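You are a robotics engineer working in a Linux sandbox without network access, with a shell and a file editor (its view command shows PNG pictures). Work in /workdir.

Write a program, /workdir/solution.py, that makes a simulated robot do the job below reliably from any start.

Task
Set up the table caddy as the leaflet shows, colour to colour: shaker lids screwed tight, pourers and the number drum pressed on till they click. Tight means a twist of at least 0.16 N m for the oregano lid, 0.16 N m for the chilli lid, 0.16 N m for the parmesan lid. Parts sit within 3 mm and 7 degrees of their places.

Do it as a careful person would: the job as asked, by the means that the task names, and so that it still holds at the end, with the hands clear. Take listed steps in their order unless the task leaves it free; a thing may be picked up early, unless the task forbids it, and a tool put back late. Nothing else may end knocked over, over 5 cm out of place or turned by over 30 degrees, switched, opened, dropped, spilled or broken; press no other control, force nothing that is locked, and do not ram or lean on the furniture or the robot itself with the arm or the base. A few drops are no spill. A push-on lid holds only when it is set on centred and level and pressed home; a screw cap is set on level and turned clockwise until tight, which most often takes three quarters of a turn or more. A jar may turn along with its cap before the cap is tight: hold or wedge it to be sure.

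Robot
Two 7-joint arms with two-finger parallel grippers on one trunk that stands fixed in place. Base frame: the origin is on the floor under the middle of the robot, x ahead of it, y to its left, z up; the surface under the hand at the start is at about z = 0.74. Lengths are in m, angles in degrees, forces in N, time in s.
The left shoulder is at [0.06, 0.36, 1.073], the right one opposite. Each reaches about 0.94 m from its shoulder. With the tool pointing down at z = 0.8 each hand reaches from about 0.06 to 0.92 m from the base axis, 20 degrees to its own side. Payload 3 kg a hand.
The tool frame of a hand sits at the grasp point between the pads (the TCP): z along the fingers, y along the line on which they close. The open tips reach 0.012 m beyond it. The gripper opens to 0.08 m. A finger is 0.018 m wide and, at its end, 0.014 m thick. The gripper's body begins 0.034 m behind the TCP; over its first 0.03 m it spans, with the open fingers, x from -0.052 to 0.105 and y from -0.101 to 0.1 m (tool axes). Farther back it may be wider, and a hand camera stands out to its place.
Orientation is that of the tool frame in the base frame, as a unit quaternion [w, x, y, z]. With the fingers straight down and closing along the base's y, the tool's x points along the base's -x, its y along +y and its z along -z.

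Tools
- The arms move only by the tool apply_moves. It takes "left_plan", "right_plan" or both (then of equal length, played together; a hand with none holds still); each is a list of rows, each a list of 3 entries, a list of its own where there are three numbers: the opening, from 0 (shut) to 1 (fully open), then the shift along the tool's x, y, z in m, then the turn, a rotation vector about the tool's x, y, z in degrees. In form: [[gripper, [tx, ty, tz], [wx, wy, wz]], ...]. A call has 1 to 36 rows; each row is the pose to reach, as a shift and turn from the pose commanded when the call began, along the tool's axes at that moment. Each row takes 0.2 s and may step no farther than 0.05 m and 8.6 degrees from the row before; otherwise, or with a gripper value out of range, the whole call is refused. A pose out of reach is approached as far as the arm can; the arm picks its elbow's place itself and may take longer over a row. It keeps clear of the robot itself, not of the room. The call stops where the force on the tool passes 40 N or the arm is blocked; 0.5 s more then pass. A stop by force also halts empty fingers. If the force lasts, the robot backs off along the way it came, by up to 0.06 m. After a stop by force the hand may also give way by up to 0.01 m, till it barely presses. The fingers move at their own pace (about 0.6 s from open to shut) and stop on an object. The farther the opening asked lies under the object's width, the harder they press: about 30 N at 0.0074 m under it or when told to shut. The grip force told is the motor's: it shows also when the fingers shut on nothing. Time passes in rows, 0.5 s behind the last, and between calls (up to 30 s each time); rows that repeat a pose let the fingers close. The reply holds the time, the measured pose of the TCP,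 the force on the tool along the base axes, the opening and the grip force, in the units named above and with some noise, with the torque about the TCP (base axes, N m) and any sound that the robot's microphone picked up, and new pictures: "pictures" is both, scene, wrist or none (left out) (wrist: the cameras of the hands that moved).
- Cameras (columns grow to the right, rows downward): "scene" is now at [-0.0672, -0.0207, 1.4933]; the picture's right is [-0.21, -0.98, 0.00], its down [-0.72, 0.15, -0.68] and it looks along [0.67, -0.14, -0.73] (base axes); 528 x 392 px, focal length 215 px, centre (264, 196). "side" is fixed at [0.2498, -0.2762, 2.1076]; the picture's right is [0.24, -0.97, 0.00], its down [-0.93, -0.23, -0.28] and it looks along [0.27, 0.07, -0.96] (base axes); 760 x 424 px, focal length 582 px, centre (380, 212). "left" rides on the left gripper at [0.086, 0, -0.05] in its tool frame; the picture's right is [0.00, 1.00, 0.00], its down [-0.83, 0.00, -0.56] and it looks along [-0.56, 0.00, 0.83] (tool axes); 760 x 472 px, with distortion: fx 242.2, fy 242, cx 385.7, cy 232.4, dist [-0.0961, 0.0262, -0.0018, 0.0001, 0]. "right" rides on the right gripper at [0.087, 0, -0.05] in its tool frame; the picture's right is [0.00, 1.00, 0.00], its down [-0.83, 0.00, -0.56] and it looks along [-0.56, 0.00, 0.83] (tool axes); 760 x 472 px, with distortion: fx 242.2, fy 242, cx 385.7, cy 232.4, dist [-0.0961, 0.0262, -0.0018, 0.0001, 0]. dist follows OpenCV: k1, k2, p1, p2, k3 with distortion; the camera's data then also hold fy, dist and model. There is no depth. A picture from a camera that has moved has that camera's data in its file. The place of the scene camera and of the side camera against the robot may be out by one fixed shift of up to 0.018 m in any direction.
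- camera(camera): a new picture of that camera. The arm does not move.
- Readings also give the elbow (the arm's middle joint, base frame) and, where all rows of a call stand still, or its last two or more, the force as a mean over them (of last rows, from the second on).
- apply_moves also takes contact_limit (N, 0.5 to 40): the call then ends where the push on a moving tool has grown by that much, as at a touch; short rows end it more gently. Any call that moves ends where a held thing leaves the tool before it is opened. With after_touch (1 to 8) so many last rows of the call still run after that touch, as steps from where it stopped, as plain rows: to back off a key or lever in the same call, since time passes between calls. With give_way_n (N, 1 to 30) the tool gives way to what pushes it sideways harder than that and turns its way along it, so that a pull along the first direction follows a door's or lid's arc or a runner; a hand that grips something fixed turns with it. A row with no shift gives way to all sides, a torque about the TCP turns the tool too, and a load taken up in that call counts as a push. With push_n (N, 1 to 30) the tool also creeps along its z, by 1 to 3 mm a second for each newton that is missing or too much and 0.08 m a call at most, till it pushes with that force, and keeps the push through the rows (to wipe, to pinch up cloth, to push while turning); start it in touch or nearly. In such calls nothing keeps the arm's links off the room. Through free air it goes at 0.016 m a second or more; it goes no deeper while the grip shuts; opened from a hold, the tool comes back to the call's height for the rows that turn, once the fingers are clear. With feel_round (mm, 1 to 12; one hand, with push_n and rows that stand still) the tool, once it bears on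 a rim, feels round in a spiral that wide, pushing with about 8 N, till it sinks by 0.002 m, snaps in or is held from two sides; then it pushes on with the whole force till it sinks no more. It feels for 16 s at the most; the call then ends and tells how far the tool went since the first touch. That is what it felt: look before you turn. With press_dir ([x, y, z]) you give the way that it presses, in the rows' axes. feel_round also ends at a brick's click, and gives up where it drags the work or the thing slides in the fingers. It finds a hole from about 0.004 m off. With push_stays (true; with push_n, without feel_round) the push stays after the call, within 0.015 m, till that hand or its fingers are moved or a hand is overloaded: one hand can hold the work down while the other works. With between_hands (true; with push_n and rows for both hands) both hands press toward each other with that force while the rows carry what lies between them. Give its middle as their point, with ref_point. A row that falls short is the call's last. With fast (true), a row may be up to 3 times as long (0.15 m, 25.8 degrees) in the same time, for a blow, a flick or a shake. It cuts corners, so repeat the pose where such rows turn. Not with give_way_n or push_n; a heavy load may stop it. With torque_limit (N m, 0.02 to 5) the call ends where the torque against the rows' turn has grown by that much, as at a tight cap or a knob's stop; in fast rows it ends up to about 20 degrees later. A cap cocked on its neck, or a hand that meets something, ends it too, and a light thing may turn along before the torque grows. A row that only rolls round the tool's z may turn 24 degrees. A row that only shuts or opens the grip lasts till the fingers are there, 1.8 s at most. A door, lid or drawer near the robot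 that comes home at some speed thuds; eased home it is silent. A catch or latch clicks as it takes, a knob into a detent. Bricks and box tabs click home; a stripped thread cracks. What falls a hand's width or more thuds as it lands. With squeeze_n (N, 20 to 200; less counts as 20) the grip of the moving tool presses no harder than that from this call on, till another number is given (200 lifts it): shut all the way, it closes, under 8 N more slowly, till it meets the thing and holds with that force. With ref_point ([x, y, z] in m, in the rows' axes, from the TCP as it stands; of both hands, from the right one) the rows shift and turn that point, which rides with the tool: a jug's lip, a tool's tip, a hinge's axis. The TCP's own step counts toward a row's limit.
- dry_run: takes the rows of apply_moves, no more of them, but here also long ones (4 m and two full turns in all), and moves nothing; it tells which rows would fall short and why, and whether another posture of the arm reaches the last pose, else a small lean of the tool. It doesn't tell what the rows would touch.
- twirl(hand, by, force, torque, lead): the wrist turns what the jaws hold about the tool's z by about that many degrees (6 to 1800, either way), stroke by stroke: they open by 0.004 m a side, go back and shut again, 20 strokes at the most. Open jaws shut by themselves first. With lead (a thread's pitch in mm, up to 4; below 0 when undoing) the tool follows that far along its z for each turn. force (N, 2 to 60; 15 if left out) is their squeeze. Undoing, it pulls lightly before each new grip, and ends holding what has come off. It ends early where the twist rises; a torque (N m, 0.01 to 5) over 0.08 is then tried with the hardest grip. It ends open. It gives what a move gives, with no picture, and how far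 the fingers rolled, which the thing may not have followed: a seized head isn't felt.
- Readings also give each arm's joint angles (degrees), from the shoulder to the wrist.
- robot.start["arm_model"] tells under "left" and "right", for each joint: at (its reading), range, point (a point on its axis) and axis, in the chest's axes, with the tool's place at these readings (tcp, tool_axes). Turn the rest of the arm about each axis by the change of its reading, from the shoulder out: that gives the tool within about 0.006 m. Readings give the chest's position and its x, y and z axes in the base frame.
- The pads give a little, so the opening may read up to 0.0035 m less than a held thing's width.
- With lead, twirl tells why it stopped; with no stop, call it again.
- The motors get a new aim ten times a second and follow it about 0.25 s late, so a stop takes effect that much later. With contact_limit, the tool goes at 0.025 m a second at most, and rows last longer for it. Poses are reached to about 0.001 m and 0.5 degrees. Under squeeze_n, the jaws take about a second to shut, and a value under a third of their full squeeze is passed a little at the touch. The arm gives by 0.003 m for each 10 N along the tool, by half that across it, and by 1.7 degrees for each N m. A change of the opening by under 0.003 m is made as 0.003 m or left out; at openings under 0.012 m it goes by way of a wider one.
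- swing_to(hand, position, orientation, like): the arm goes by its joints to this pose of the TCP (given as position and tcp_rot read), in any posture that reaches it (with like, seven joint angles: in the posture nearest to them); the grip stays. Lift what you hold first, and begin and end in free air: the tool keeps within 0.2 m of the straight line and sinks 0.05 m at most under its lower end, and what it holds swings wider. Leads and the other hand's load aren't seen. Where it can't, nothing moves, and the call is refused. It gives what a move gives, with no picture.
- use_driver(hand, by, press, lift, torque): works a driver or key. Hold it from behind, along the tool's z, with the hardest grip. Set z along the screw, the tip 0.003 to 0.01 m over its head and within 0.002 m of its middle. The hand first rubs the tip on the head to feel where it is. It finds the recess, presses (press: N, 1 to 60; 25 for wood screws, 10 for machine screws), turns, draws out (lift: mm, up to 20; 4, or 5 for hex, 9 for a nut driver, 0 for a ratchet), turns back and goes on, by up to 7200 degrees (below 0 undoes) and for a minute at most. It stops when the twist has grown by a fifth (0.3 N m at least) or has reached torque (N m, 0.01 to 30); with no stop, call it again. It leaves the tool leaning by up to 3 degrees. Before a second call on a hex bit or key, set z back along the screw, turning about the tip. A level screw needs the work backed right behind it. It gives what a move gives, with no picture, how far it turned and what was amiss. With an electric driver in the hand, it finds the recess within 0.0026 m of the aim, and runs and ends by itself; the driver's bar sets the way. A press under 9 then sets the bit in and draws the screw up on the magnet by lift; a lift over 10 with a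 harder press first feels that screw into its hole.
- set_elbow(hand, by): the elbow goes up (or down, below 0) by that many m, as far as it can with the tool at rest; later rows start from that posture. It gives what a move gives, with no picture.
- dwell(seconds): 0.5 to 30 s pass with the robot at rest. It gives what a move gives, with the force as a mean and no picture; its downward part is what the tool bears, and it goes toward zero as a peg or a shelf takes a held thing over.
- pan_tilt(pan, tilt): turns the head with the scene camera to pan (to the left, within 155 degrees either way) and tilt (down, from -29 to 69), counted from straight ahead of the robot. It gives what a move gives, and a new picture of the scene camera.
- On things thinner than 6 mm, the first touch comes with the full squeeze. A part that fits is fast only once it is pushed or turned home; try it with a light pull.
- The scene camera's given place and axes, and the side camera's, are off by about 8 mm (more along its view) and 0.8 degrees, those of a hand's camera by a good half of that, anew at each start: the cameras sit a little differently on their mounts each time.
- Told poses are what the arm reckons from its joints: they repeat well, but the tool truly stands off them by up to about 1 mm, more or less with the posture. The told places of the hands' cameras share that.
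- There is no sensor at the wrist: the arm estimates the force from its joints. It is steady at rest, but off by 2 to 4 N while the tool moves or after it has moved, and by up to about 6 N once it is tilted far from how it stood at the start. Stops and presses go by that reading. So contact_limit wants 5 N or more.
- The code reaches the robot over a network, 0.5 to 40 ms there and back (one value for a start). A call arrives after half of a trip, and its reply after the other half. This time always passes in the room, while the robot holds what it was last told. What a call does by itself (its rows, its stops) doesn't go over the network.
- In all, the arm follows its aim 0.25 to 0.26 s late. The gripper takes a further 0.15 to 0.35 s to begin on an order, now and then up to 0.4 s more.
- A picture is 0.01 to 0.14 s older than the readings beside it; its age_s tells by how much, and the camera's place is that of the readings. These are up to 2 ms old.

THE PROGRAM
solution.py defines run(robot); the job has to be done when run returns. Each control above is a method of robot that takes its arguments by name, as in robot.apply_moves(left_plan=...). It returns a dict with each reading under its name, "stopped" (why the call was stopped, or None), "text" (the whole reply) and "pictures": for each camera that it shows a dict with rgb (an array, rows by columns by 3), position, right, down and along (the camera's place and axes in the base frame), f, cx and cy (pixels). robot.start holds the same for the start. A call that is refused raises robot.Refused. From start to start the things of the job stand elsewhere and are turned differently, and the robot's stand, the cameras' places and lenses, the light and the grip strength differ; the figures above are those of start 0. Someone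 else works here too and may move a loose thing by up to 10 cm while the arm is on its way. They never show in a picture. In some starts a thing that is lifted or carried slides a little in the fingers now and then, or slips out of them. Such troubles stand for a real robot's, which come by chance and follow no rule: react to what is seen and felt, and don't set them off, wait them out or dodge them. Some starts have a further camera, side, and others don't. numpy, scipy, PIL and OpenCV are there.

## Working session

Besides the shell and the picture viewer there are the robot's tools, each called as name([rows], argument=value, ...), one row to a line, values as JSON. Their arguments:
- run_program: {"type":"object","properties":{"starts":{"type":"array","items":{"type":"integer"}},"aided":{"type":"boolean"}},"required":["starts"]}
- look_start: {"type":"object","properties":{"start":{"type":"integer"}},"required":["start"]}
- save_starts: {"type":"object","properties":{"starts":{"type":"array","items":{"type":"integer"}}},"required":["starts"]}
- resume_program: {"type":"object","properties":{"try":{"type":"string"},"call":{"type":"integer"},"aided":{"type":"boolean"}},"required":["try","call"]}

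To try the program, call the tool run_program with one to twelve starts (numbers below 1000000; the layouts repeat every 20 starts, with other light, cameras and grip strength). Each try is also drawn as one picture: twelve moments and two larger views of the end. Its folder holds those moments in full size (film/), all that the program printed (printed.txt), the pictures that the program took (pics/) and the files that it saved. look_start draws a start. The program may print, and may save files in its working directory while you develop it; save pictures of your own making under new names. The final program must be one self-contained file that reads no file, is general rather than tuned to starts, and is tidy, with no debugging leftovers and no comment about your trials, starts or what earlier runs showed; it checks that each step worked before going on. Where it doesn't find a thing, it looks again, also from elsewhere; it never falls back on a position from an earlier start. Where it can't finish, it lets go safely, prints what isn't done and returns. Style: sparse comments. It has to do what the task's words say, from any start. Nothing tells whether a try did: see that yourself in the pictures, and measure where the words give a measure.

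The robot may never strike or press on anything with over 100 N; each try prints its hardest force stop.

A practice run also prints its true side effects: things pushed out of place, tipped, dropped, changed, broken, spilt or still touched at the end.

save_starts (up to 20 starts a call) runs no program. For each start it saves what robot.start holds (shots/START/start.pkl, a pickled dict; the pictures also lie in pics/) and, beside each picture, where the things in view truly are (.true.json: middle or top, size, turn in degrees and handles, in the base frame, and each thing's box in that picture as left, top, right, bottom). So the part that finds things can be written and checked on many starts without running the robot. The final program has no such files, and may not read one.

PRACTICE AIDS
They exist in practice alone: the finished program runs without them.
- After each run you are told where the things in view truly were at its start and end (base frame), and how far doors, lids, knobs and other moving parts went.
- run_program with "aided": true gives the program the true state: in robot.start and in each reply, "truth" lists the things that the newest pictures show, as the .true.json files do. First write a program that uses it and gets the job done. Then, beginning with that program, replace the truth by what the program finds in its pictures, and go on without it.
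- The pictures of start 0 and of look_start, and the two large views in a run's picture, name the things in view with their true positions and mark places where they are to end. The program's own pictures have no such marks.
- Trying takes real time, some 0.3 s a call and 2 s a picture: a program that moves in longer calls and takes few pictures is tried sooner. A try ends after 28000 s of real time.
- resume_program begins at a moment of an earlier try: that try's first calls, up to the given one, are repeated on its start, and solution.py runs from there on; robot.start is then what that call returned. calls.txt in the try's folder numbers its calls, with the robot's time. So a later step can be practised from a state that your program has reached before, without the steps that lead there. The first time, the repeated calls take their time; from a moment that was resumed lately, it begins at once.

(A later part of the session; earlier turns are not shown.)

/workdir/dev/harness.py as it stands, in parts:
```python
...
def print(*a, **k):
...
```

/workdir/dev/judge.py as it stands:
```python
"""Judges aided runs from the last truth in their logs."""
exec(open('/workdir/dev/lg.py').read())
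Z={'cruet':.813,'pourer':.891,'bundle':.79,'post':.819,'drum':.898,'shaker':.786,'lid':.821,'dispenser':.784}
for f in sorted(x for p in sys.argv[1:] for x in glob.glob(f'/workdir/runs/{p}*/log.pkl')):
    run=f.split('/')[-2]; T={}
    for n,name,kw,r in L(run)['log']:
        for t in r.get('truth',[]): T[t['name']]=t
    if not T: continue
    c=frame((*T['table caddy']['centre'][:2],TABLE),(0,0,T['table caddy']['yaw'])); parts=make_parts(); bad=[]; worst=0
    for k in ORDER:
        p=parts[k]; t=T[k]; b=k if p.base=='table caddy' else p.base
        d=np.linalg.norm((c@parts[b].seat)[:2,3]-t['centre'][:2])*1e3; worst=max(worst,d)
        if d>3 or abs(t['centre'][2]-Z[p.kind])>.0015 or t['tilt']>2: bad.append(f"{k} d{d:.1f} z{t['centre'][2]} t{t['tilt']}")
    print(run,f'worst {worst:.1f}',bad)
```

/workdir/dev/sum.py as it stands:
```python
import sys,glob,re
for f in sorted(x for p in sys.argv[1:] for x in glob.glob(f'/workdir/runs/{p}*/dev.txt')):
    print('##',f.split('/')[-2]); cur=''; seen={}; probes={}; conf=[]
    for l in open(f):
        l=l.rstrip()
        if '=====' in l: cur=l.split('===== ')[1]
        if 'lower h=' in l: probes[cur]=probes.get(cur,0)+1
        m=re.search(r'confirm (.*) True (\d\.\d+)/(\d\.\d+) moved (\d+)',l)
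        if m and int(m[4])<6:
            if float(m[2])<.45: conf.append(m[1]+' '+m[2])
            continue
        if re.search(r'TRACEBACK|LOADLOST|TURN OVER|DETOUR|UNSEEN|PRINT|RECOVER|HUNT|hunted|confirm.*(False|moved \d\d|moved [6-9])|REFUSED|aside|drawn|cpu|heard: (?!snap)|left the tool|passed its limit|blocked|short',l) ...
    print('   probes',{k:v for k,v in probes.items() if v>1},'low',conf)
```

run_program(starts=[154,155,156,157,158,159,160,161,162,163,164,165], aided=true)

```text
start 154: the program ran to its end; ended at 733 s after 513 calls; force stops 0; side effects: none; picture: runs/039_start154/film.png
truly, at the start (base frame, m): table caddy middle [0.558, -0.152, 0.753], turned -91.0 degrees; oil cruet middle [0.764, -0.077, 0.805], turned 107.0 degrees; vinegar cruet middle [0.414, -0.349, 0.805], turned 175.0 degrees; oregano shaker middle [0.474, 0.03, 0.778], turned -85.0 degrees; chilli shaker middle [0.774, 0.09, 0.778], turned 167.0 degrees; parmesan shaker middle [0.664, 0.031, 0.778], turned 91.0 degrees; toothpick dispenser middle [0.689, -0.213, 0.776], turned -86.0 degrees; napkin bundle middle [0.614, -0.525, 0.782], turned -27.0 degrees; number post middle [0.425, -0.203, 0.75], turned 78.0 degrees; oil pourer middle [0.478, 0.209, 0.755], turned -102.0 degrees; vinegar pourer middle [0.761, -0.362, 0.755], turned -129.0 degrees; oregano lid middle [0.59, -0.354, 0.748], turned -83.0 degrees; chilli lid middle [0.49, -0.497, 0.748], turned -118.0 degrees; parmesan lid middle [0.686, -0.351, 0.748], turned -121.0 degrees; number drum middle [0.453, 0.122, 0.76], turned 29.0 degrees
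truly, at the end (base frame, m): table caddy middle [0.56, -0.152, 0.753], turned -91.0 degrees; oil cruet middle [0.61, -0.055, 0.813], turned 116.0 degrees; vinegar cruet middle [0.606, -0.252, 0.813], turned 173.0 degrees; oregano shaker middle [0.513, -0.053, 0.786], turned -129.0 degrees; chilli shaker middle [0.513, -0.119, 0.786], turned 55.0 degrees; parmesan shaker middle [0.512, -0.184, 0.786], turned 57.0 degrees; toothpick dispenser middle [0.51, -0.25, 0.784], turned 173.0 degrees; napkin bundle middle [0.616, -0.153, 0.79], turned 89.0 degrees; number post middle [0.566, -0.152, 0.819], turned -1.0 degrees; oil pourer middle [0.61, -0.055, 0.891], turned 89.0 degrees; vinegar pourer middle [0.606, -0.252, 0.891], turned -90.0 degrees; oregano lid middle [0.513, -0.053, 0.821], turned -7.0 degrees; chilli lid middle [0.513, -0.119, 0.821], turned -1.0 degrees; parmesan lid middle [0.512, -0.184, 0.821], turned -56.0 degrees; number drum middle [0.566, -0.152, 0.898], turned -1.0 degrees
The caddy is set up.

start 155: the program ran to its end; ended at 735 s after 533 calls; force stops 1, the hardest at 40 N; side effects: none; picture: runs/039_start155/film.png
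truly, at the start (base frame, m): table caddy middle [0.586, -0.061, 0.753], turned -78.0 degrees; oil cruet middle [0.749, 0.012, 0.805], turned -143.0 degrees; vinegar cruet middle [0.447, -0.261, 0.805], turned 70.0 degrees; oregano shaker middle [0.795, 0.129, 0.778], turned 7.0 degrees; chilli shaker middle [0.646, 0.267, 0.778], turned 81.0 degrees; parmesan shaker middle [0.759, 0.23, 0.778], turned -45.0 degrees; toothpick dispenser middle [0.396, -0.069, 0.776], turned -91.0 degrees; napkin bundle middle [0.712, -0.471, 0.782], turned 32.0 degrees; number post middle [0.44, -0.008, 0.75], turned 91.0 degrees; oil pourer middle [0.543, 0.12, 0.755], turned 1.0 degrees; vinegar pourer middle [0.774, -0.161, 0.755], turned 145.0 degrees; oregano lid middle [0.564, -0.298, 0.748], turned -145.0 degrees; chilli lid middle [0.421, -0.18, 0.748], turned -39.0 degrees; parmesan lid middle [0.515, -0.39, 0.748], turned -22.0 degrees; number drum middle [0.389, -0.015, 0.76], turned -91.0 degrees
truly, at the end (base frame, m): table caddy middle [0.588, -0.062, 0.753], turned -78.0 degrees; oil cruet middle [0.615, 0.044, 0.813], turned -131.0 degrees; vinegar cruet middle [0.656, -0.149, 0.813], turned 92.0 degrees; oregano shaker middle [0.52, 0.025, 0.786], turned -77.0 degrees; chilli shaker middle [0.535, -0.039, 0.786], turned 17.0 degrees; parmesan shaker middle [0.549, -0.104, 0.786], turned -118.0 degrees; toothpick dispenser middle [0.562, -0.167, 0.784], turned -109.0 degrees; napkin bundle middle [0.642, -0.05, 0.79], turned 102.0 degrees; number post middle [0.594, -0.061, 0.819], turned 12.0 degrees; oil pourer middle [0.615, 0.044, 0.891], turned 63.0 degrees; vinegar pourer middle [0.656, -0.149, 0.891], turned -78.0 degrees; oregano lid middle [0.52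, 0.025, 0.821], turned 1.0 degrees; chilli lid middle [0.535, -0.039, 0.821], turned 117.0 degrees; parmesan lid middle [0.549, -0.104, 0.821], turned 63.0 degrees; number drum middle [0.594, -0.061, 0.898], turned -89.0 degrees
The caddy is set up.

start 156: the program ran to its end; ended at 926 s after 641 calls; force stops 0; side effects: none; picture: runs/039_start156/film.png
truly, at the start (base frame, m): table caddy middle [0.717, -0.052, 0.753], turned 87.0 degrees; oil cruet middle [0.765, 0.168, 0.805], turned 102.0 degrees; vinegar cruet middle [0.865, -0.235, 0.805], turned 57.0 degrees; oregano shaker middle [0.61, 0.207, 0.778], turned 109.0 degrees; chilli shaker middle [0.717, 0.244, 0.778], turned 110.0 degrees; parmesan shaker middle [0.612, 0.132, 0.778], turned -152.0 degrees; toothpick dispenser middle [0.782, -0.328, 0.776], turned -168.0 degrees; napkin bundle middle [0.608, -0.325, 0.782], turned -91.0 degrees; number post middle [0.56, -0.007, 0.75], turned 59.0 degrees; oil pourer middle [0.79, 0.271, 0.755], turned 78.0 degrees; vinegar pourer middle [0.732, -0.256, 0.755], turned -50.0 degrees; oregano lid middle [0.541, -0.139, 0.748], turned -175.0 degrees; chilli lid middle [0.615, -0.463, 0.748], turned -26.0 degrees; parmesan lid middle [0.515, 0.209, 0.748], turned -39.0 degrees; number drum middle [0.629, 0.346, 0.76], turned -2.0 degrees
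truly, at the end (base frame, m): table caddy middle [0.679, -0.05, 0.753], turned 64.0 degrees; oil cruet middle [0.594, -0.118, 0.813], turned 76.0 degrees; vinegar cruet middle [0.678, 0.059, 0.813], turned 82.0 degrees; oregano shaker middle [0.679, -0.159, 0.786], turned 70.0 degrees; chilli shaker middle [0.707, -0.1, 0.786], turned 120.0 degrees; parmesan shaker middle [0.736, -0.041, 0.786], turned -2.0 degrees; toothpick dispenser middle [0.765, 0.017, 0.784], turned -114.0 degrees; napkin bundle middle [0.628, -0.026, 0.79], turned -116.0 degrees; number post middle [0.673, -0.048, 0.819], turned -116.0 degrees; oil pourer middle [0.594, -0.118, 0.891], turned 63.0 degrees; vinegar pourer middle [0.678, 0.059, 0.891], turned -66.0 degrees; oregano lid middle [0.679, -0.159, 0.821], turned -24.0 degrees; chilli lid middle [0.707, -0.1, 0.821], turned 124.0 degrees; parmesan lid middle [0.736, -0.041, 0.821], turned 101.0 degrees; number drum middle [0.673, -0.048, 0.898], turned -37.0 degrees
The caddy is set up.

start 157: the program ran to its end; ended at 747 s after 526 calls; force stops 0; side effects: none; picture: runs/039_start157/film.png
truly, at the start (base frame, m): table caddy middle [0.567, -0.004, 0.753], turned -89.0 degrees; oil cruet middle [0.374, 0.181, 0.805], turned 171.0 degrees; vinegar cruet middle [0.506, -0.287, 0.805], turned 72.0 degrees; oregano shaker middle [0.658, 0.226, 0.778], turned -39.0 degrees; chilli shaker middle [0.489, 0.279, 0.778], turned -77.0 degrees; parmesan shaker middle [0.354, 0.25, 0.778], turned -93.0 degrees; toothpick dispenser middle [0.458, -0.183, 0.776], turned 10.0 degrees; napkin bundle middle [0.717, -0.156, 0.782], turned 81.0 degrees; number post middle [0.395, 0.049, 0.75], turned 88.0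 degrees; oil pourer middle [0.707, 0.1, 0.755], turned -36.0 degrees; vinegar pourer middle [0.482, -0.384, 0.755], turned 133.0 degrees; oregano lid middle [0.658, -0.296, 0.748], turned 89.0 degrees; chilli lid middle [0.361, -0.244, 0.748], turned -44.0 degrees; parmesan lid middle [0.376, -0.098, 0.748], turned 17.0 degrees; number drum middle [0.622, 0.342, 0.76], turned 177.0 degrees; leaflet middle [0.902, -0.108, 0.873], turned -84.0 degrees
truly, at the end (base frame, m): table caddy middle [0.569, -0.003, 0.753], turned -89.0 degrees; oil cruet middle [0.616, 0.096, 0.813], turned 152.0 degrees; vinegar cruet middle [0.619, -0.1, 0.813], turned 93.0 degrees; oregano shaker middle [0.519, 0.095, 0.786], turned -82.0 degrees; chilli shaker middle [0.52, 0.03, 0.786], turned -170.0 degrees; parmesan shaker middle [0.522, -0.036, 0.786], turned -178.0 degrees; toothpick dispenser middle [0.524, -0.101, 0.784], turned 11.0 degrees; napkin bundle middle [0.626, -0.001, 0.79], turned -89.0 degrees; number post middle [0.575, -0.003, 0.819], turned 1.0 degrees; oil pourer middle [0.616, 0.096, 0.891], turned 41.0 degrees; vinegar pourer middle [0.619, -0.1, 0.891], turned -69.0 degrees; oregano lid middle [0.519, 0.095, 0.821], turned -104.0 degrees; chilli lid middle [0.52, 0.03, 0.821], turned 82.0 degrees; parmesan lid middle [0.522, -0.036, 0.821], turned -58.0 degrees; number drum middle [0.575, -0.003, 0.898], turned 147.0 degrees
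The caddy is set up.

start 158: the program ran to its end; ended at 831 s after 598 calls; force stops 0; side effects: none; picture: runs/039_start158/film.png
truly, at the start (base frame, m): table caddy middle [0.593, -0.097, 0.753], turned 85.0 degrees; oil cruet middle [0.764, -0.134, 0.805], turned -89.0 degrees; vinegar cruet middle [0.773, -0.041, 0.805], turned -150.0 degrees; oregano shaker middle [0.612, 0.216, 0.778], turned 173.0 degrees; chilli shaker middle [0.554, 0.146, 0.778], turned -68.0 degrees; parmesan shaker middle [0.7, 0.195, 0.778], turned 17.0 degrees; toothpick dispenser middle [0.467, -0.442, 0.776], turned -162.0 degrees; napkin bundle middle [0.51, -0.356, 0.782], turned 160.0 degrees; number post middle [0.42, -0.044, 0.75], turned 115.0 degrees; oil pourer middle [0.542, 0.29, 0.755], turned 142.0 degrees; vinegar pourer middle [0.591, -0.461, 0.755], turned -69.0 degrees; oregano lid middle [0.44, -0.261, 0.748], turned -35.0 degrees; chilli lid middle [0.775, -0.218, 0.748], turned 155.0 degrees; parmesan lid middle [0.409, -0.169, 0.748], turned -73.0 degrees; number drum middle [0.795, 0.074, 0.76], turned -154.0 degrees
truly, at the end (base frame, m): table caddy middle [0.596, -0.096, 0.753], turned 85.0 degrees; oil cruet middle [0.541, -0.189, 0.813], turned -83.0 degrees; vinegar cruet middle [0.556, 0.006, 0.813], turned -135.0 degrees; oregano shaker middle [0.636, -0.197, 0.786], turned 156.0 degrees; chilli shaker middle [0.641, -0.131, 0.786], turned -108.0 degrees; parmesan shaker middle [0.646, -0.066, 0.786], turned -21.0 degrees; toothpick dispenser middle [0.653, -0.001, 0.784], turned -107.0 degrees; napkin bundle middle [0.542, -0.092, 0.79], turned 85.0 degrees; number post middle [0.591, -0.095, 0.819], turned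 176.0 degrees; oil pourer middle [0.541, -0.189, 0.891], turned -164.0 degrees; vinegar pourer middle [0.556, 0.006, 0.891], turned -54.0 degrees; oregano lid middle [0.636, -0.197, 0.821], turned 127.0 degrees; chilli lid middle [0.641, -0.131, 0.821], turned 55.0 degrees; parmesan lid middle [0.646, -0.066, 0.821], turned 8.0 degrees; number drum middle [0.591, -0.095, 0.898], turned -168.0 degrees
oregano shaker: the caddy isn't where it was
The caddy is set up.

start 159: the program ran to its end; ended at 723 s after 508 calls; force stops 0; side effects: none; picture: runs/039_start159/film.png
truly, at the start (base frame, m): table caddy middle [0.538, -0.02, 0.753], turned 9.0 degrees; oil cruet middle [0.514, 0.248, 0.805], turned 167.0 degrees; vinegar cruet middle [0.484, -0.266, 0.805], turned -129.0 degrees; oregano shaker middle [0.624, 0.268, 0.778], turned -152.0 degrees; chilli shaker middle [0.583, 0.16, 0.778], turned -149.0 degrees; parmesan shaker middle [0.435, 0.177, 0.778], turned -22.0 degrees; toothpick dispenser middle [0.575, -0.228, 0.776], turned -169.0 degrees; napkin bundle middle [0.458, -0.419, 0.782], turned 93.0 degrees; number post middle [0.342, 0.03, 0.75], turned 77.0 degrees; oil pourer middle [0.451, 0.34, 0.755], turned -115.0 degrees; vinegar pourer middle [0.721, -0.282, 0.755], turned 178.0 degrees; oregano lid middle [0.428, -0.184, 0.748], turned 22.0 degrees; chilli lid middle [0.357, -0.276, 0.748], turned -28.0 degrees; parmesan lid middle [0.276, -0.278, 0.748], turned 100.0 degrees; number drum middle [0.277, 0.171, 0.76], turned 88.0 degrees; leaflet middle [0.843, -0.028, 0.873], turned -92.0 degrees
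truly, at the end (base frame, m): table caddy middle [0.541, -0.021, 0.753], turned 10.0 degrees; oil cruet middle [0.437, 0.009, 0.813], turned 136.0 degrees; vinegar cruet middle [0.63, 0.043, 0.813], turned -109.0 degrees; oregano shaker middle [0.454, -0.084, 0.786], turned 156.0 degrees; chilli shaker middle [0.517, -0.073, 0.786], turned 48.0 degrees; parmesan shaker middle [0.582, -0.061, 0.786], turned -109.0 degrees; toothpick dispenser middle [0.647, -0.052, 0.784], turned -160.0 degrees; napkin bundle middle [0.531, 0.035, 0.79], turned -170.0 degrees; number post middle [0.54, -0.014, 0.819], turned 100.0 degrees; oil pourer middle [0.437, 0.009, 0.891], turned -9.0 degrees; vinegar pourer middle [0.63, 0.043, 0.891], turned -69.0 degrees; oregano lid middle [0.454, -0.084, 0.821], turned 109.0 degrees; chilli lid middle [0.517, -0.073, 0.821], turned -22.0 degrees; parmesan lid middle [0.582, -0.061, 0.821], turned 134.0 degrees; number drum middle [0.54, -0.014, 0.898], turned 57.0 degrees
The caddy is set up.

start 160: the program ran to its end; ended at 737 s after 528 calls; force stops 0; side effects: none; picture: runs/039_start160/film.png
truly, at the start (base frame, m): table caddy middle [0.584, -0.183, 0.753], turned -99.0 degrees; oil cruet middle [0.568, 0.109, 0.805], turned 157.0 degrees; vinegar cruet middle [0.793, -0.301, 0.805], turned -23.0 degrees; oregano shaker middle [0.685, 0.039, 0.778], turned -34.0 degrees; chilli shaker middle [0.765, 0.007, 0.778], turned 69.0 degrees; parmesan shaker middle [0.434, 0.059, 0.778], turned -84.0 degrees; toothpick dispenser middle [0.749, -0.122, 0.776], turned -136.0 degrees; napkin bundle middle [0.456, -0.532, 0.782], turned -94.0 degrees; number post middle [0.437, -0.089, 0.75], turned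 85.0 degrees; oil pourer middle [0.681, 0.172, 0.755], turned 168.0 degrees; vinegar pourer middle [0.389, -0.374, 0.755], turned -28.0 degrees; oregano lid middle [0.565, -0.465, 0.748], turned 34.0 degrees; chilli lid middle [0.81, -0.468, 0.748], turned -29.0 degrees; parmesan lid middle [0.427, -0.21, 0.748], turned -134.0 degrees; number drum middle [0.441, 0.19, 0.76], turned 125.0 degrees; leaflet middle [0.935, -0.03, 0.873], turned -85.0 degrees
truly, at the end (base frame, m): table caddy middle [0.586, -0.185, 0.753], turned -99.0 degrees; oil cruet middle [0.649, -0.095, 0.813], turned 139.0 degrees; vinegar cruet middle [0.62, -0.289, 0.813], turned -22.0 degrees; oregano shaker middle [0.553, -0.08, 0.786], turned -72.0 degrees; chilli shaker middle [0.545, -0.145, 0.786], turned -43.0 degrees; parmesan shaker middle [0.535, -0.21, 0.786], turned -178.0 degrees; toothpick dispenser middle [0.525, -0.274, 0.784], turned 126.0 degrees; napkin bundle middle [0.642, -0.193, 0.79], turned -98.0 degrees; number post middle [0.592, -0.185, 0.819], turned -9.0 degrees; oil pourer middle [0.649, -0.095, 0.891], turned -39.0 degrees; vinegar pourer middle [0.62, -0.289, 0.891], turned -110.0 degrees; oregano lid middle [0.553, -0.08, 0.821], turned -154.0 degrees; chilli lid middle [0.545, -0.145, 0.821], turned 129.0 degrees; parmesan lid middle [0.535, -0.21, 0.821], turned 42.0 degrees; number drum middle [0.592, -0.185, 0.898], turned 86.0 degrees
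The caddy is set up.

start 161: the program ran to its end; ended at 783 s after 570 calls; force stops 0; side effects: none; picture: runs/039_start161/film.png
truly, at the start (base frame, m): table caddy middle [0.691, -0.016, 0.753], turned -94.0 degrees; oil cruet middle [0.76, 0.252, 0.805], turned -129.0 degrees; vinegar cruet middle [0.594, -0.23, 0.805], turned 88.0 degrees; oregano shaker middle [0.646, 0.226, 0.778], turned 115.0 degrees; chilli shaker middle [0.549, 0.158, 0.778], turned 154.0 degrees; parmesan shaker middle [0.434, 0.033, 0.778], turned 175.0 degrees; toothpick dispenser middle [0.72, -0.414, 0.776], turned -97.0 degrees; napkin bundle middle [0.736, -0.316, 0.782], turned -87.0 degrees; number post middle [0.528, -0.089, 0.75], turned 78.0 degrees; oil pourer middle [0.731, 0.351, 0.755], turned 144.0 degrees; vinegar pourer middle [0.639, -0.331, 0.755], turned -83.0 degrees; oregano lid middle [0.437, -0.116, 0.748], turned -113.0 degrees; chilli lid middle [0.671, -0.49, 0.748], turned -98.0 degrees; parmesan lid middle [0.476, -0.222, 0.748], turned 132.0 degrees; number drum middle [0.466, 0.297, 0.76], turned 61.0 degrees
truly, at the end (base frame, m): table caddy middle [0.694, -0.016, 0.753], turned -94.0 degrees; oil cruet middle [0.75, 0.078, 0.813], turned -143.0 degrees; vinegar cruet middle [0.735, -0.118, 0.813], turned 103.0 degrees; oregano shaker middle [0.654, 0.085, 0.786], turned 23.0 degrees; chilli shaker middle [0.648, 0.022, 0.786], turned 46.0 degrees; parmesan shaker middle [0.644, -0.045, 0.786], turned 68.0 degrees; toothpick dispenser middle [0.639, -0.11, 0.784], turned -71.0 degrees; napkin bundle middle [0.749, -0.02, 0.79], turned -94.0 degrees; number post middle [0.7, -0.016, 0.819], turned -4.0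 degrees; oil pourer middle [0.75, 0.078, 0.891], turned 96.0 degrees; vinegar pourer middle [0.735, -0.118, 0.891], turned -85.0 degrees; oregano lid middle [0.654, 0.085, 0.821], turned 14.0 degrees; chilli lid middle [0.648, 0.022, 0.821], turned -35.0 degrees; parmesan lid middle [0.644, -0.045, 0.821], turned -45.0 degrees; number drum middle [0.7, -0.016, 0.898], turned 26.0 degrees
The caddy is set up.

start 162: the program ran to its end; ended at 741 s after 534 calls; force stops 0; side effects: none; picture: runs/039_start162/film.png
truly, at the start (base frame, m): table caddy middle [0.596, -0.037, 0.753], turned 111.0 degrees; oil cruet middle [0.791, 0.073, 0.805], turned -140.0 degrees; vinegar cruet middle [0.46, -0.314, 0.805], turned -82.0 degrees; oregano shaker middle [0.48, 0.235, 0.778], turned 19.0 degrees; chilli shaker middle [0.563, 0.248, 0.778], turned 159.0 degrees; parmesan shaker middle [0.366, -0.037, 0.778], turned 132.0 degrees; toothpick dispenser middle [0.604, -0.246, 0.776], turned 169.0 degrees; napkin bundle middle [0.628, -0.38, 0.782], turned -91.0 degrees; number post middle [0.428, 0.022, 0.75], turned 95.0 degrees; oil pourer middle [0.71, 0.298, 0.755], turned 130.0 degrees; vinegar pourer middle [0.721, -0.369, 0.755], turned 3.0 degrees; oregano lid middle [0.674, -0.28, 0.748], turned -71.0 degrees; chilli lid middle [0.534, -0.381, 0.748], turned -142.0 degrees; parmesan lid middle [0.421, -0.133, 0.748], turned 27.0 degrees; number drum middle [0.443, 0.365, 0.76], turned 67.0 degrees
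truly, at the end (base frame, m): table caddy middle [0.601, -0.037, 0.753], turned 111.0 degrees; oil cruet middle [0.592, -0.145, 0.813], turned -168.0 degrees; vinegar cruet middle [0.521, 0.037, 0.813], turned -81.0 degrees; oregano shaker middle [0.681, -0.11, 0.786], turned -68.0 degrees; chilli shaker middle [0.657, -0.049, 0.786], turned 160.0 degrees; parmesan shaker middle [0.634, 0.012, 0.786], turned 140.0 degrees; toothpick dispenser middle [0.61, 0.071, 0.784], turned -110.0 degrees; napkin bundle middle [0.549, -0.058, 0.79], turned -69.0 degrees; number post middle [0.595, -0.039, 0.819], turned -159.0 degrees; oil pourer middle [0.592, -0.145, 0.891], turned 82.0 degrees; vinegar pourer middle [0.521, 0.037, 0.891], turned -18.0 degrees; oregano lid middle [0.681, -0.11, 0.821], turned 47.0 degrees; chilli lid middle [0.657, -0.049, 0.821], turned 2.0 degrees; parmesan lid middle [0.634, 0.012, 0.821], turned 117.0 degrees; number drum middle [0.595, -0.039, 0.898], turned 39.0 degrees
The caddy is set up.

start 163: the program ran to its end; ended at 743 s after 522 calls; force stops 0; side effects: none; picture: runs/039_start163/film.png
truly, at the start (base frame, m): table caddy middle [0.694, 0.0, 0.753], turned -87.0 degrees; oil cruet middle [0.84, 0.263, 0.805], turned -175.0 degrees; vinegar cruet middle [0.845, -0.048, 0.805], turned 82.0 degrees; oregano shaker middle [0.905, 0.171, 0.778], turned 34.0 degrees; chilli shaker middle [0.564, 0.338, 0.778], turned -138.0 degrees; parmesan shaker middle [0.547, 0.126, 0.778], turned -172.0 degrees; toothpick dispenser middle [0.561, -0.051, 0.776], turned -52.0 degrees; napkin bundle middle [0.864, -0.451, 0.782], turned 151.0 degrees; number post middle [0.489, -0.072, 0.75], turned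 85.0 degrees; oil pourer middle [0.545, 0.197, 0.755], turned 141.0 degrees; vinegar pourer middle [0.714, -0.322, 0.755], turned 123.0 degrees; oregano lid middle [0.523, -0.432, 0.748], turned -170.0 degrees; chilli lid middle [0.662, -0.197, 0.748], turned 127.0 degrees; parmesan lid middle [0.747, -0.232, 0.748], turned -22.0 degrees; number drum middle [0.664, 0.186, 0.76], turned 140.0 degrees
truly, at the end (base frame, m): table caddy middle [0.697, 0.001, 0.753], turned -87.0 degrees; oil cruet middle [0.741, 0.102, 0.813], turned 167.0 degrees; vinegar cruet middle [0.751, -0.095, 0.813], turned 81.0 degrees; oregano shaker middle [0.644, 0.096, 0.786], turned -49.0 degrees; chilli shaker middle [0.647, 0.032, 0.786], turned 119.0 degrees; parmesan shaker middle [0.651, -0.034, 0.786], turned 110.0 degrees; toothpick dispenser middle [0.654, -0.1, 0.784], turned -59.0 degrees; napkin bundle middle [0.754, 0.003, 0.79], turned 93.0 degrees; number post middle [0.703, 0.001, 0.819], turned 3.0 degrees; oil pourer middle [0.741, 0.102, 0.891], turned -107.0 degrees; vinegar pourer middle [0.751, -0.095, 0.891], turned -78.0 degrees; oregano lid middle [0.644, 0.096, 0.821], turned -23.0 degrees; chilli lid middle [0.647, 0.032, 0.821], turned -146.0 degrees; parmesan lid middle [0.651, -0.034, 0.821], turned 106.0 degrees; number drum middle [0.703, 0.001, 0.898], turned 107.0 degrees
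The caddy is set up.

start 164: the program ran to its end; ended at 775 s after 536 calls; force stops 0; side effects: none; picture: runs/039_start164/film.png
truly, at the start (base frame, m): table caddy middle [0.589, -0.005, 0.753], turned 93.0 degrees; oil cruet middle [0.585, 0.243, 0.805], turned -132.0 degrees; vinegar cruet middle [0.458, -0.401, 0.805], turned 163.0 degrees; oregano shaker middle [0.406, 0.064, 0.778], turned -74.0 degrees; chilli shaker middle [0.392, 0.138, 0.778], turned 161.0 degrees; parmesan shaker middle [0.397, 0.212, 0.778], turned -14.0 degrees; toothpick dispenser middle [0.701, -0.332, 0.776], turned 164.0 degrees; napkin bundle middle [0.527, -0.504, 0.782], turned -22.0 degrees; number post middle [0.358, -0.068, 0.75], turned 106.0 degrees; oil pourer middle [0.496, 0.19, 0.755], turned 60.0 degrees; vinegar pourer middle [0.574, -0.352, 0.755], turned -41.0 degrees; oregano lid middle [0.371, -0.224, 0.748], turned -71.0 degrees; chilli lid middle [0.456, -0.277, 0.748], turned -35.0 degrees; parmesan lid middle [0.371, -0.348, 0.748], turned -2.0 degrees; number drum middle [0.296, 0.209, 0.76], turned -32.0 degrees; leaflet middle [0.85, -0.075, 0.873], turned -82.0 degrees
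truly, at the end (base frame, m): table caddy middle [0.593, -0.005, 0.753], turned 93.0 degrees; oil cruet middle [0.55, -0.105, 0.813], turned -159.0 degrees; vinegar cruet middle [0.54, 0.091, 0.813], turned 176.0 degrees; oregano shaker middle [0.645, -0.1, 0.786], turned -101.0 degrees; chilli shaker middle [0.642, -0.035, 0.786], turned 136.0 degrees; parmesan shaker middle [0.64, 0.031, 0.786], turned -69.0 degrees; toothpick dispenser middle [0.636, 0.096, 0.784], turned -144.0 degrees; napkin bundle middle [0.537, -0.006, 0.79], turned 93.0 degrees; number post middle [0.587, -0.005, 0.819], turned -177.0 degrees; oil pourer middle [0.55, -0.105, 0.891], turned 84.0 degrees; vinegar pourer middle [0.54, 0.091, 0.891], turned -47.0 degrees; oregano lid middle [0.645, -0.1, 0.821], turned 72.0 degrees; chilli lid middle [0.642, -0.035, 0.821], turned 100.0 degrees; parmesan lid middle [0.64, 0.031, 0.821], turned 102.0 degrees; number drum middle [0.587, -0.005, 0.898], turned -70.0 degrees
toothpick dispenser: the right arm was held up: stopped in row 4 (right hand): the held thing left the tool; the commanded pose is now the measured one
The caddy is set up.

start 165: the program ran to its end; ended at 854 s after 628 calls; force stops 0; side effects: none; picture: runs/039_start165/film.png
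truly, at the start (base frame, m): table caddy middle [0.6, -0.1, 0.753], turned -90.0 degrees; oil cruet middle [0.411, 0.092, 0.805], turned 127.0 degrees; vinegar cruet middle [0.738, -0.119, 0.805], turned 178.0 degrees; oregano shaker middle [0.608, 0.201, 0.778], turned -86.0 degrees; chilli shaker middle [0.69, 0.121, 0.778], turned -55.0 degrees; parmesan shaker middle [0.479, 0.237, 0.778], turned -146.0 degrees; toothpick dispenser middle [0.445, -0.213, 0.776], turned -156.0 degrees; napkin bundle middle [0.564, -0.374, 0.782], turned 123.0 degrees; number post middle [0.469, -0.068, 0.75], turned 99.0 degrees; oil pourer middle [0.612, 0.096, 0.755], turned 50.0 degrees; vinegar pourer middle [0.464, -0.396, 0.755], turned 157.0 degrees; oregano lid middle [0.727, -0.378, 0.748], turned -16.0 degrees; chilli lid middle [0.828, -0.453, 0.748], turned 55.0 degrees; parmesan lid middle [0.73, -0.302, 0.748], turned 13.0 degrees; number drum middle [0.407, -0.021, 0.76], turned 101.0 degrees
truly, at the end (base frame, m): table caddy middle [0.602, -0.101, 0.753], turned -90.0 degrees; oil cruet middle [0.651, -0.003, 0.813], turned 107.0 degrees; vinegar cruet middle [0.65, -0.199, 0.813], turned 168.0 degrees; oregano shaker middle [0.554, -0.002, 0.786], turned -134.0 degrees; chilli shaker middle [0.554, -0.069, 0.786], turned -172.0 degrees; parmesan shaker middle [0.555, -0.133, 0.786], turned 105.0 degrees; toothpick dispenser middle [0.554, -0.199, 0.784], turned 154.0 degrees; napkin bundle middle [0.657, -0.101, 0.79], turned 89.0 degrees; number post middle [0.608, -0.101, 0.819], turned 0.0 degrees; oil pourer middle [0.651, -0.003, 0.891], turned 71.0 degrees; vinegar pourer middle [0.65, -0.199, 0.891], turned -91.0 degrees; oregano lid middle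 [0.554, -0.002, 0.821], turned 135.0 degrees; chilli lid middle [0.554, -0.069, 0.821], turned 75.0 degrees; parmesan lid middle [0.555, -0.133, 0.821], turned 104.0 degrees; number drum middle [0.608, -0.101, 0.898], turned 115.0 degrees
number post: the right arm was held up: stopped in row 5 (right hand): the force on the tool changed by as much as was asked; the commanded pose now lies on the row's line, as far along as the tool got
The caddy is set up.
```

```bash
cd /workdir; python3 dev/sum.py 039 | cut -c1-130 | grep -v -E "cpu|REFUSED"; python3 dev/judge.py 039 | tr '\n' ' '; python3 dev/x_twist2.py 039 | tail -3; grep -B8 -A3 "caddy isn't" runs/039_start158/dev.txt | cut -c1-150; grep -B8 -A6 "PRINT number post" runs/039_start165/dev.txt | cut -c1-150
```

```text
## 039_start154
   probes {} low []
## 039_start155
   [491 687s]    > apply_moves stopped in row 13 (right hand): the force on the tool passed its limit at 40 N (the readings are fr
   probes {'number post': 2} low []
## 039_start156
   [32 48s]  aside oregano lid
   [50 88s]  aside number post
   [57 106s]    confirm number post False 0.03/0.58 moved 0 [ 49.7 -54.4  -0. ] tilt 90.0/90
   [57 106s] HUNT number post
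   [62 111s]  hunted [-0.2 -0.4 -0. ] tilt 90.0/90
   [75 136s] drawn [0.4 0.  0. ] tilt 0.0/0 {'name': 'table caddy', 'centre': [0.672, -0.053, 0.753], 'size': [0.27, 0.168, 0.026]
   [446 626s]    > apply_moves stopped in row 4 (right hand): the held thing left the tool; the commanded pose is now the measured
   probes {'vinegar cruet': 3, 'number post': 2, 'toothpick dispenser': 2} low []
## 039_start157
   [159 226s]    confirm number post True 0.03/0.62 moved 69 [-3.6 -6.9  0. ] tilt 90.0/90
   [164 230s]    confirm number post True 0.73/0.73 moved 7 [-0.2 -1.2  0. ] tilt 90.0/90
   probes {} low []
## 039_start158
   [282 378s] PRINT oregano shaker: the caddy isn't where it was
   [282 378s] RECOVER
   [292 394s] HUNT oregano shaker
   [297 401s]  hunted [-0.5 -0.4  0. ] tilt 0.0/0
   probes {'number post': 2, 'oregano shaker': 2, 'oregano lid': 4, 'toothpick dispenser': 9} low ['oregano shaker 0.43']
## 039_start159
   probes {} low []
## 039_start160
   [106 144s]    confirm vinegar pourer True 0.05/0.73 moved 68 [ 1.3 -0.1 -0. ] tilt 90.0/90
   probes {'number post': 3} low []
## 039_start161
   [113 149s]  aside napkin bundle
   [216 282s]    confirm number drum True 0.09/0.59 moved 54 [ 0.8 -4.4  0. ] tilt 0.0/0
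   [219 285s]    confirm number drum True 0.60/0.60 moved 7 [ 0.1 -3.1  0. ] tilt 0.0/0
   probes {'oil cruet': 4, 'vinegar pourer': 2, 'number post': 2} low []
## 039_start162
   probes {'number post': 2, 'toothpick dispenser': 2} low []
## 039_start163
   [179 235s]    confirm number drum True 0.07/0.73 moved 58 [ 0.2 -0.4  0. ] tilt 0.0/0
   probes {} low []
## 039_start164
   [499 726s]    > apply_moves stopped in row 4 (right hand): the held thing left the tool; the commanded pose is now the measured
   [499 726s] PRINT toothpick dispenser: the right arm was held up: stopped in row 4 (right hand): the held thing left the tool; t
   [499 726s] RECOVER
   [502 730s] HUNT toothpick dispenser
   [506 735s]  hunted [0.5 0.6 0. ] tilt 0.0/0
   probes {} low []
## 039_start165
   [78 110s]  aside chilli shaker
   [100 142s]    confirm oil pourer True 0.62/0.67 moved 6 [-2.  -2.6 -3.5] tilt 111.0/90
   [102 143s]    confirm oil pourer True 0.67/0.71 moved 7 [1.6 1.6 0. ] tilt 90.0/90
   [178 238s]    confirm number post False 0.26/0.26 moved 0 [ 0.7 -0.8  0. ] tilt 90.0/90
   [178 238s] HUNT number post
   [183 245s]  hunted [ 0.6 -0.5  0. ] tilt 90.0/90
   [190 254s]    confirm number post False 0.30/0.33 moved 0 [ 0.6 -1.1  0. ] tilt 90.0/90
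   [191 255s] PRINT number post: the right arm was held up: stopped in row 5 (right hand): the force on the tool changed by as muc
   [191 255s] RECOVER
   [203 279s]  hunted [ 0.4 -0.5  0. ] tilt 90.0/90
   [207 288s]    confirm number drum True 0.06/0.88 moved 78 [ 0.4 -0.5  0. ] tilt 0.0/0
   probes {'oil pourer': 2, 'number post': 13} low []
039_start154 worst 1.2 [] 039_start155 worst 1.3 [] 039_start156 worst 1.5 [] 039_start157 worst 1.5 [] 039_start158 worst 2.1 [] 039_start159 worst 1.7 [] 039_start160 worst 1.9 [] 039_start161 worst 1.8 [] 039_start162 worst 1.7 [] 039_start163 worst 1.4 [] 039_start164 worst 1.9 [] 039_start165 worst 1.4 [] 36 (array([539, 540, 541]), array([ 6, 22,  8]))
[275 370s]   grasp [-0.7 -0.6  0.1] tilt 0.1/0 seen 0.86/103 [ 0.5  0.7 -0.4  0.  -0.5  0. ]
[277 371s]    load 0.80/103 [ 0.1  0.  -0.1  0.  -0.   0. ] [-1.  -0.7 -0. ] tilt 0.3/0
[279 374s]    load 0.82/103 [ 0.1  0.1 -0.1  0.   0.1  0. ] [-0.  -0.9  0.1] tilt 0.2/1
[279 374s]    caddy 0.27/95 moved [-0.1 -0.1 -0. ] [-0.9  1.8  0.3] tilt 0.0/0
[279 374s]    caddy 0.69/94 moved [-0.3 -2.6 -0. ] [-1.1 -0.8  0.3] tilt 0.0/0
[282 378s]    load 0.74/103 [ 0.2  0.  -0.3  0.  -0.   0. ] [-0.7 -0.6 -0.3] tilt 0.2/1
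[282 378s]    caddy 0.33/115 moved [-0.1 -0.1 -0. ] [-0.9  1.8  0.3] tilt 0.0/0
[282 378s]    caddy 0.64/116 moved [-0.4 -2.8  0. ] [-1.1 -1.   0.4] tilt 0.0/0
[282 378s] PRINT oregano shaker: the caddy isn't where it was
[282 378s] RECOVER
[282 378s]   set down
[285 382s]    load 0.82/103 [ 0.1  0.  -0.1 -0.  -0.1 -0. ] [-0.4  0.   0.2] tilt 0.3/0
[175 235s]    confirm number post True 0.72/0.72 moved 1 [ 0.7 -0.8  0. ] tilt 90.0/90
[178 238s]    confirm number post False 0.26/0.26 moved 0 [ 0.7 -0.8  0. ] tilt 90.0/90
[178 238s] HUNT number post
[183 245s]  hunted [ 0.6 -0.5  0. ] tilt 90.0/90
[183 245s] ===== number post
[185 249s]  pick number post right cost 6.0 lean 25>-65 head 99>180
[187 251s]    confirm number post True 0.71/0.71 moved 1 [ 0.6 -1.1  0. ] tilt 90.0/90
[190 254s]    confirm number post False 0.30/0.33 moved 0 [ 0.6 -1.1  0. ] tilt 90.0/90
[191 255s] PRINT number post: the right arm was held up: stopped in row 5 (right hand): the force on the tool changed by as much as was asked; the com
[191 255s] RECOVER
[194 259s] HUNT number post
[203 279s]  hunted [ 0.4 -0.5  0. ] tilt 90.0/90
[203 279s] ===== number post
[205 287s]  pick number post left cost 6.8 lean -35>55 head -81>-0
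[207 288s]    confirm number post True 0.64/0.64 moved 1 [ 0.8 -0.6  0. ] tilt 90.0/90
```

```bash
cd /workdir; cat > dev/x_wide.py <<'E'
import glob,re,numpy as np,collections
P=[]
for f in sorted(glob.glob('/workdir/runs/0[234]*/dev.txt')):
    run=f.split('/')[-2]
    if run[:3]<'026': continue
    last=None
    for l in open(f):
        m=re.match(r'\[(\d+) .*  caddy (\d\.\d+)/(\d+) moved \[(.*?)\] \[(.*?)\] tilt [^(]*$',l)
        if not m: last=None; continue
        r=(int(m[1]),float(m[2]),int(m[3]),np.linalg.norm(np.array(m[4].split(),float)[:2]),np.linalg.norm(np.array(m[5].split(),float)[:2]))
        if last and last[0]==r[0] and last[1]<.85: P.append((run,*last,*r[1:])); last=None
        else: last=r
print(len(P))
for p in P:
    run,n,s0,t0,m0,e0,s1,t1,m1,e1=p
    gain=s1*t1>1.1*s0*t0+10
    if gain and s1<=.7: print(run,n,f'narrow {s0}/{t0} err {e0:.1f} | wide {s1}/{t1} moved {m1:.1f} err {e1:.1f}')
E
python3 dev/x_wide.py; awk '{n=substr($1,2)+0; if(n>=207&&n<=275) print}' runs/039_start165/dev.txt | grep -v caddy | cut -c1-140 | head -50; python3 dev/lg.py 039_start165 189 192 post | cut -c1-220
```

```text
411
026_start42 471 narrow 0.27/78 err 2.1 | wide 0.65/78 moved 1.8 err 0.7
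026_start62 344 narrow 0.34/80 err 2.2 | wide 0.59/81 moved 1.3 err 1.4
026_start62 490 narrow 0.0/78 err 3.4 | wide 0.47/78 moved 2.2 err 1.0
033_start132 163 narrow 0.27/52 err 0.4 | wide 0.55/51 moved 1.7 err 1.7
039_start158 279 narrow 0.27/95 err 2.0 | wide 0.69/94 moved 2.6 err 1.4
039_start158 282 narrow 0.33/115 err 2.0 | wide 0.64/116 moved 2.8 err 1.5
[207 288s]    confirm number post True 0.64/0.64 moved 1 [ 0.8 -0.6  0. ] tilt 90.0/90
[207 288s]    confirm number drum True 0.06/0.88 moved 78 [ 0.4 -0.5  0. ] tilt 0.0/0
[207 288s] ===== number post
[207 288s]  pick number post left cost 8.7 lean -15>-15 head -82>-0
[209 293s]    confirm number post True 0.51/0.51 moved 1 [ 0.8 -1.6  0. ] tilt 90.0/90
[212 295s]    confirm number post True 0.79/0.79 moved 1 [ 0.6 -1.1  0. ] tilt 90.0/90
[215 299s]   closed w=0.0196 [ 0.6 -1.1  0. ] tilt 90.0/90
[216 299s]   grasp [ 1.  -1.1  0.1] tilt 90.0/90 seen 0.96/54 [-2.1 -0.2  1.3  0.   2.3 -0. ]
[216 299s]   set down
[218 300s]    load 0.89/54 [ 0.2  0.  -0.2 -0.  -0.4  0. ] [ 0.7 -0.7 -0.2] tilt 90.1/90
[220 302s]    load 0.30/54 [-0.1  0.1 -0.1 -0.  -0.   0. ] [1.4 0.6 0.4] tilt 89.9/90
[220 302s]    load 0.28/54 [-0.1  0.1 -0.1 -0.  -0.   0. ] [1.4 0.6 0.4] tilt 89.9/90
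[222 310s]   lower h=0.0 stop dev [ 0.  -0.2] F [-0.4  2.8  0.4] true off x 31.0 y 459.0 z 0.75 tilt 90
[224 312s] ===== number post
[227 315s]  pick number post left cost 3.1 lean -45>45 head -0>-0
[229 318s]    confirm number post True 0.76/0.76 moved 0 [1.  0.5 0. ] tilt 90.0/90
[232 321s]    confirm number post True 0.79/0.79 moved 0 [0.6 0.7 0. ] tilt 90.0/90
[235 324s]   closed w=0.0196 [0.8 0.6 0. ] tilt 90.0/90
[236 324s]   grasp [ 0.7  0.5 -0. ] tilt 90.1/90 seen 0.82/120 [-1.4  0.1  0.9  0.   0.9  0. ]
[238 326s]    load 0.69/120 [ 0.1 -0.1  0.2  0.  -0.1  0. ] [0.  0.8 0.2] tilt 89.9/90
[240 330s]    load 0.88/120 [-0.1 -0.1  0.4 -0.  -0.2  0. ] [-0.   0.2  0.3] tilt 0.2/0
[243 333s]    load 0.64/120 [-0.5 -0.1  0.4 -0.  -1.3 -0. ] [0.2 0.4 0.4] tilt 0.3/0
[243 333s]    load 0.64/120 [-0.5 -0.1  0.4 -0.  -1.3 -0. ] [0.2 0.4 0.4] tilt 0.3/0
[245 335s]   lower h=18.8 stop dev [ 0.  -0.4] F [ 0.  -1.7  1.7] true off x 1.0 y -1.0 z 0.837 tilt 1
[247 336s]    load 0.60/120 [ 0.1  0.   0.2  0.  -0.3 -0. ] [ 1.4 -0.3  0.3] tilt 0.0/1
[249 338s]   lower h=18.6 stop dev [0.5 0. ] F [-1.3 -2.7  0.3] true off x 0.0 y 0.0 z 0.837 tilt 1
[251 339s]    load 0.61/120 [ 0.  -0.   0.2  0.  -0.4 -0. ] [1.8 0.3 0.4] tilt 0.0/1
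[253 341s]   lower h=18.8 stop dev [ 0.1 -0. ] F [ 0.3 -2.4  1. ] true off x 2.0 y -0.0 z 0.837 tilt 1
[255 342s]    load 0.62/120 [ 0.1  0.   0.1  0.  -0.3  0. ] [1.2 0.6 0.5] tilt 0.0/1
[257 344s]   lower h=18.4 stop dev [ 0.5 -0.1] F [-0.9 -1.8  1.3] true off x 1.0 y -1.0 z 0.837 tilt 1
[259 345s]    load 0.61/120 [ 0.   0.   0.2  0.  -0.3  0. ] [2.  0.4 0.3] tilt 0.0/1
[261 347s]   lower h=18.5 stop dev [ 0.7 -0.2] F [-0.1 -1.4  1.4] true off x 1.0 y 1.0 z 0.837 tilt 1
[263 348s]    load 0.62/120 [ 0.1  0.1  0.1  0.  -0.2 -0. ] [ 2.1 -0.1  0.3] tilt 0.0/1
[265 350s]   lower h=18.7 stop dev [0.8 0.1] F [ 0.1 -2.   0.6] true off x 2.0 y -1.0 z 0.837 tilt 1
[267 351s]    load 0.59/120 [ 0.   0.1  0.2  0.  -0.2 -0. ] [ 2.2 -0.2  0.4] tilt 0.0/1
[269 353s]   lower h=18.6 stop dev [ 1.2 -0.5] F [-0.3 -1.   0.9] true off x 1.0 y 1.0 z 0.837 tilt 1
[271 354s]    load 0.61/120 [ 0.1  0.1  0.1  0.  -0.2  0. ] [1.7 0.1 0.6] tilt 0.0/1
[273 356s]   lower h=18.8 stop dev [-0.2 -0.1] F [-0.2 -1.1 -0.1] true off x 0.0 y 1.0 z 0.837 tilt 1
[275 357s]    load 0.60/120 [ 0.1  0.1  0.1  0.  -0.1 -0. ] [ 1.3 -0.1  0.5] tilt 0.3/1
189 apply_moves right 5 rows last 0.43 [0.062 0.    0.131] [ 0.3 -0.   0.6] {} -> [ 0.468 -0.064  0.779] lean 25 head 98 w 0.035 F [1.5, 1.9, 0.2] q [  22.   27.   14.  134.   62.   19. -125.] 
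        number post [0.469, -0.068, 0.75] yaw 99.0 tilt 90
190 camera right 
        number post [0.469, -0.068, 0.75] yaw 99.0 tilt 90
191 apply_moves right 6 rows last 0.43 [0.009 0.    0.021] [-0. -0. -0.] {'contact_limit': 12} -> [ 0.469 -0.063  0.767] lean 25 head 98 w 0.035 F [2.0, 0.4, -1.2] q [  21.   29.   14.  133.   63.   18. -125.] stopped in
        number post [0.469, -0.068, 0.75] yaw 99.0 tilt 90
192 apply_moves right 4 rows last 0.43 [-0.067  0.001 -0.143] [0. 0. 0.] {} -> [ 0.467 -0.063  0.925] lean 25 head 98 w 0.035 F [0.9, 0.7, -1.2] q [  24.    4.    9.  140.   43.   33. -102.] 
        number post [0.469, -0.068, 0.75] yaw 99.0 tilt 90
```

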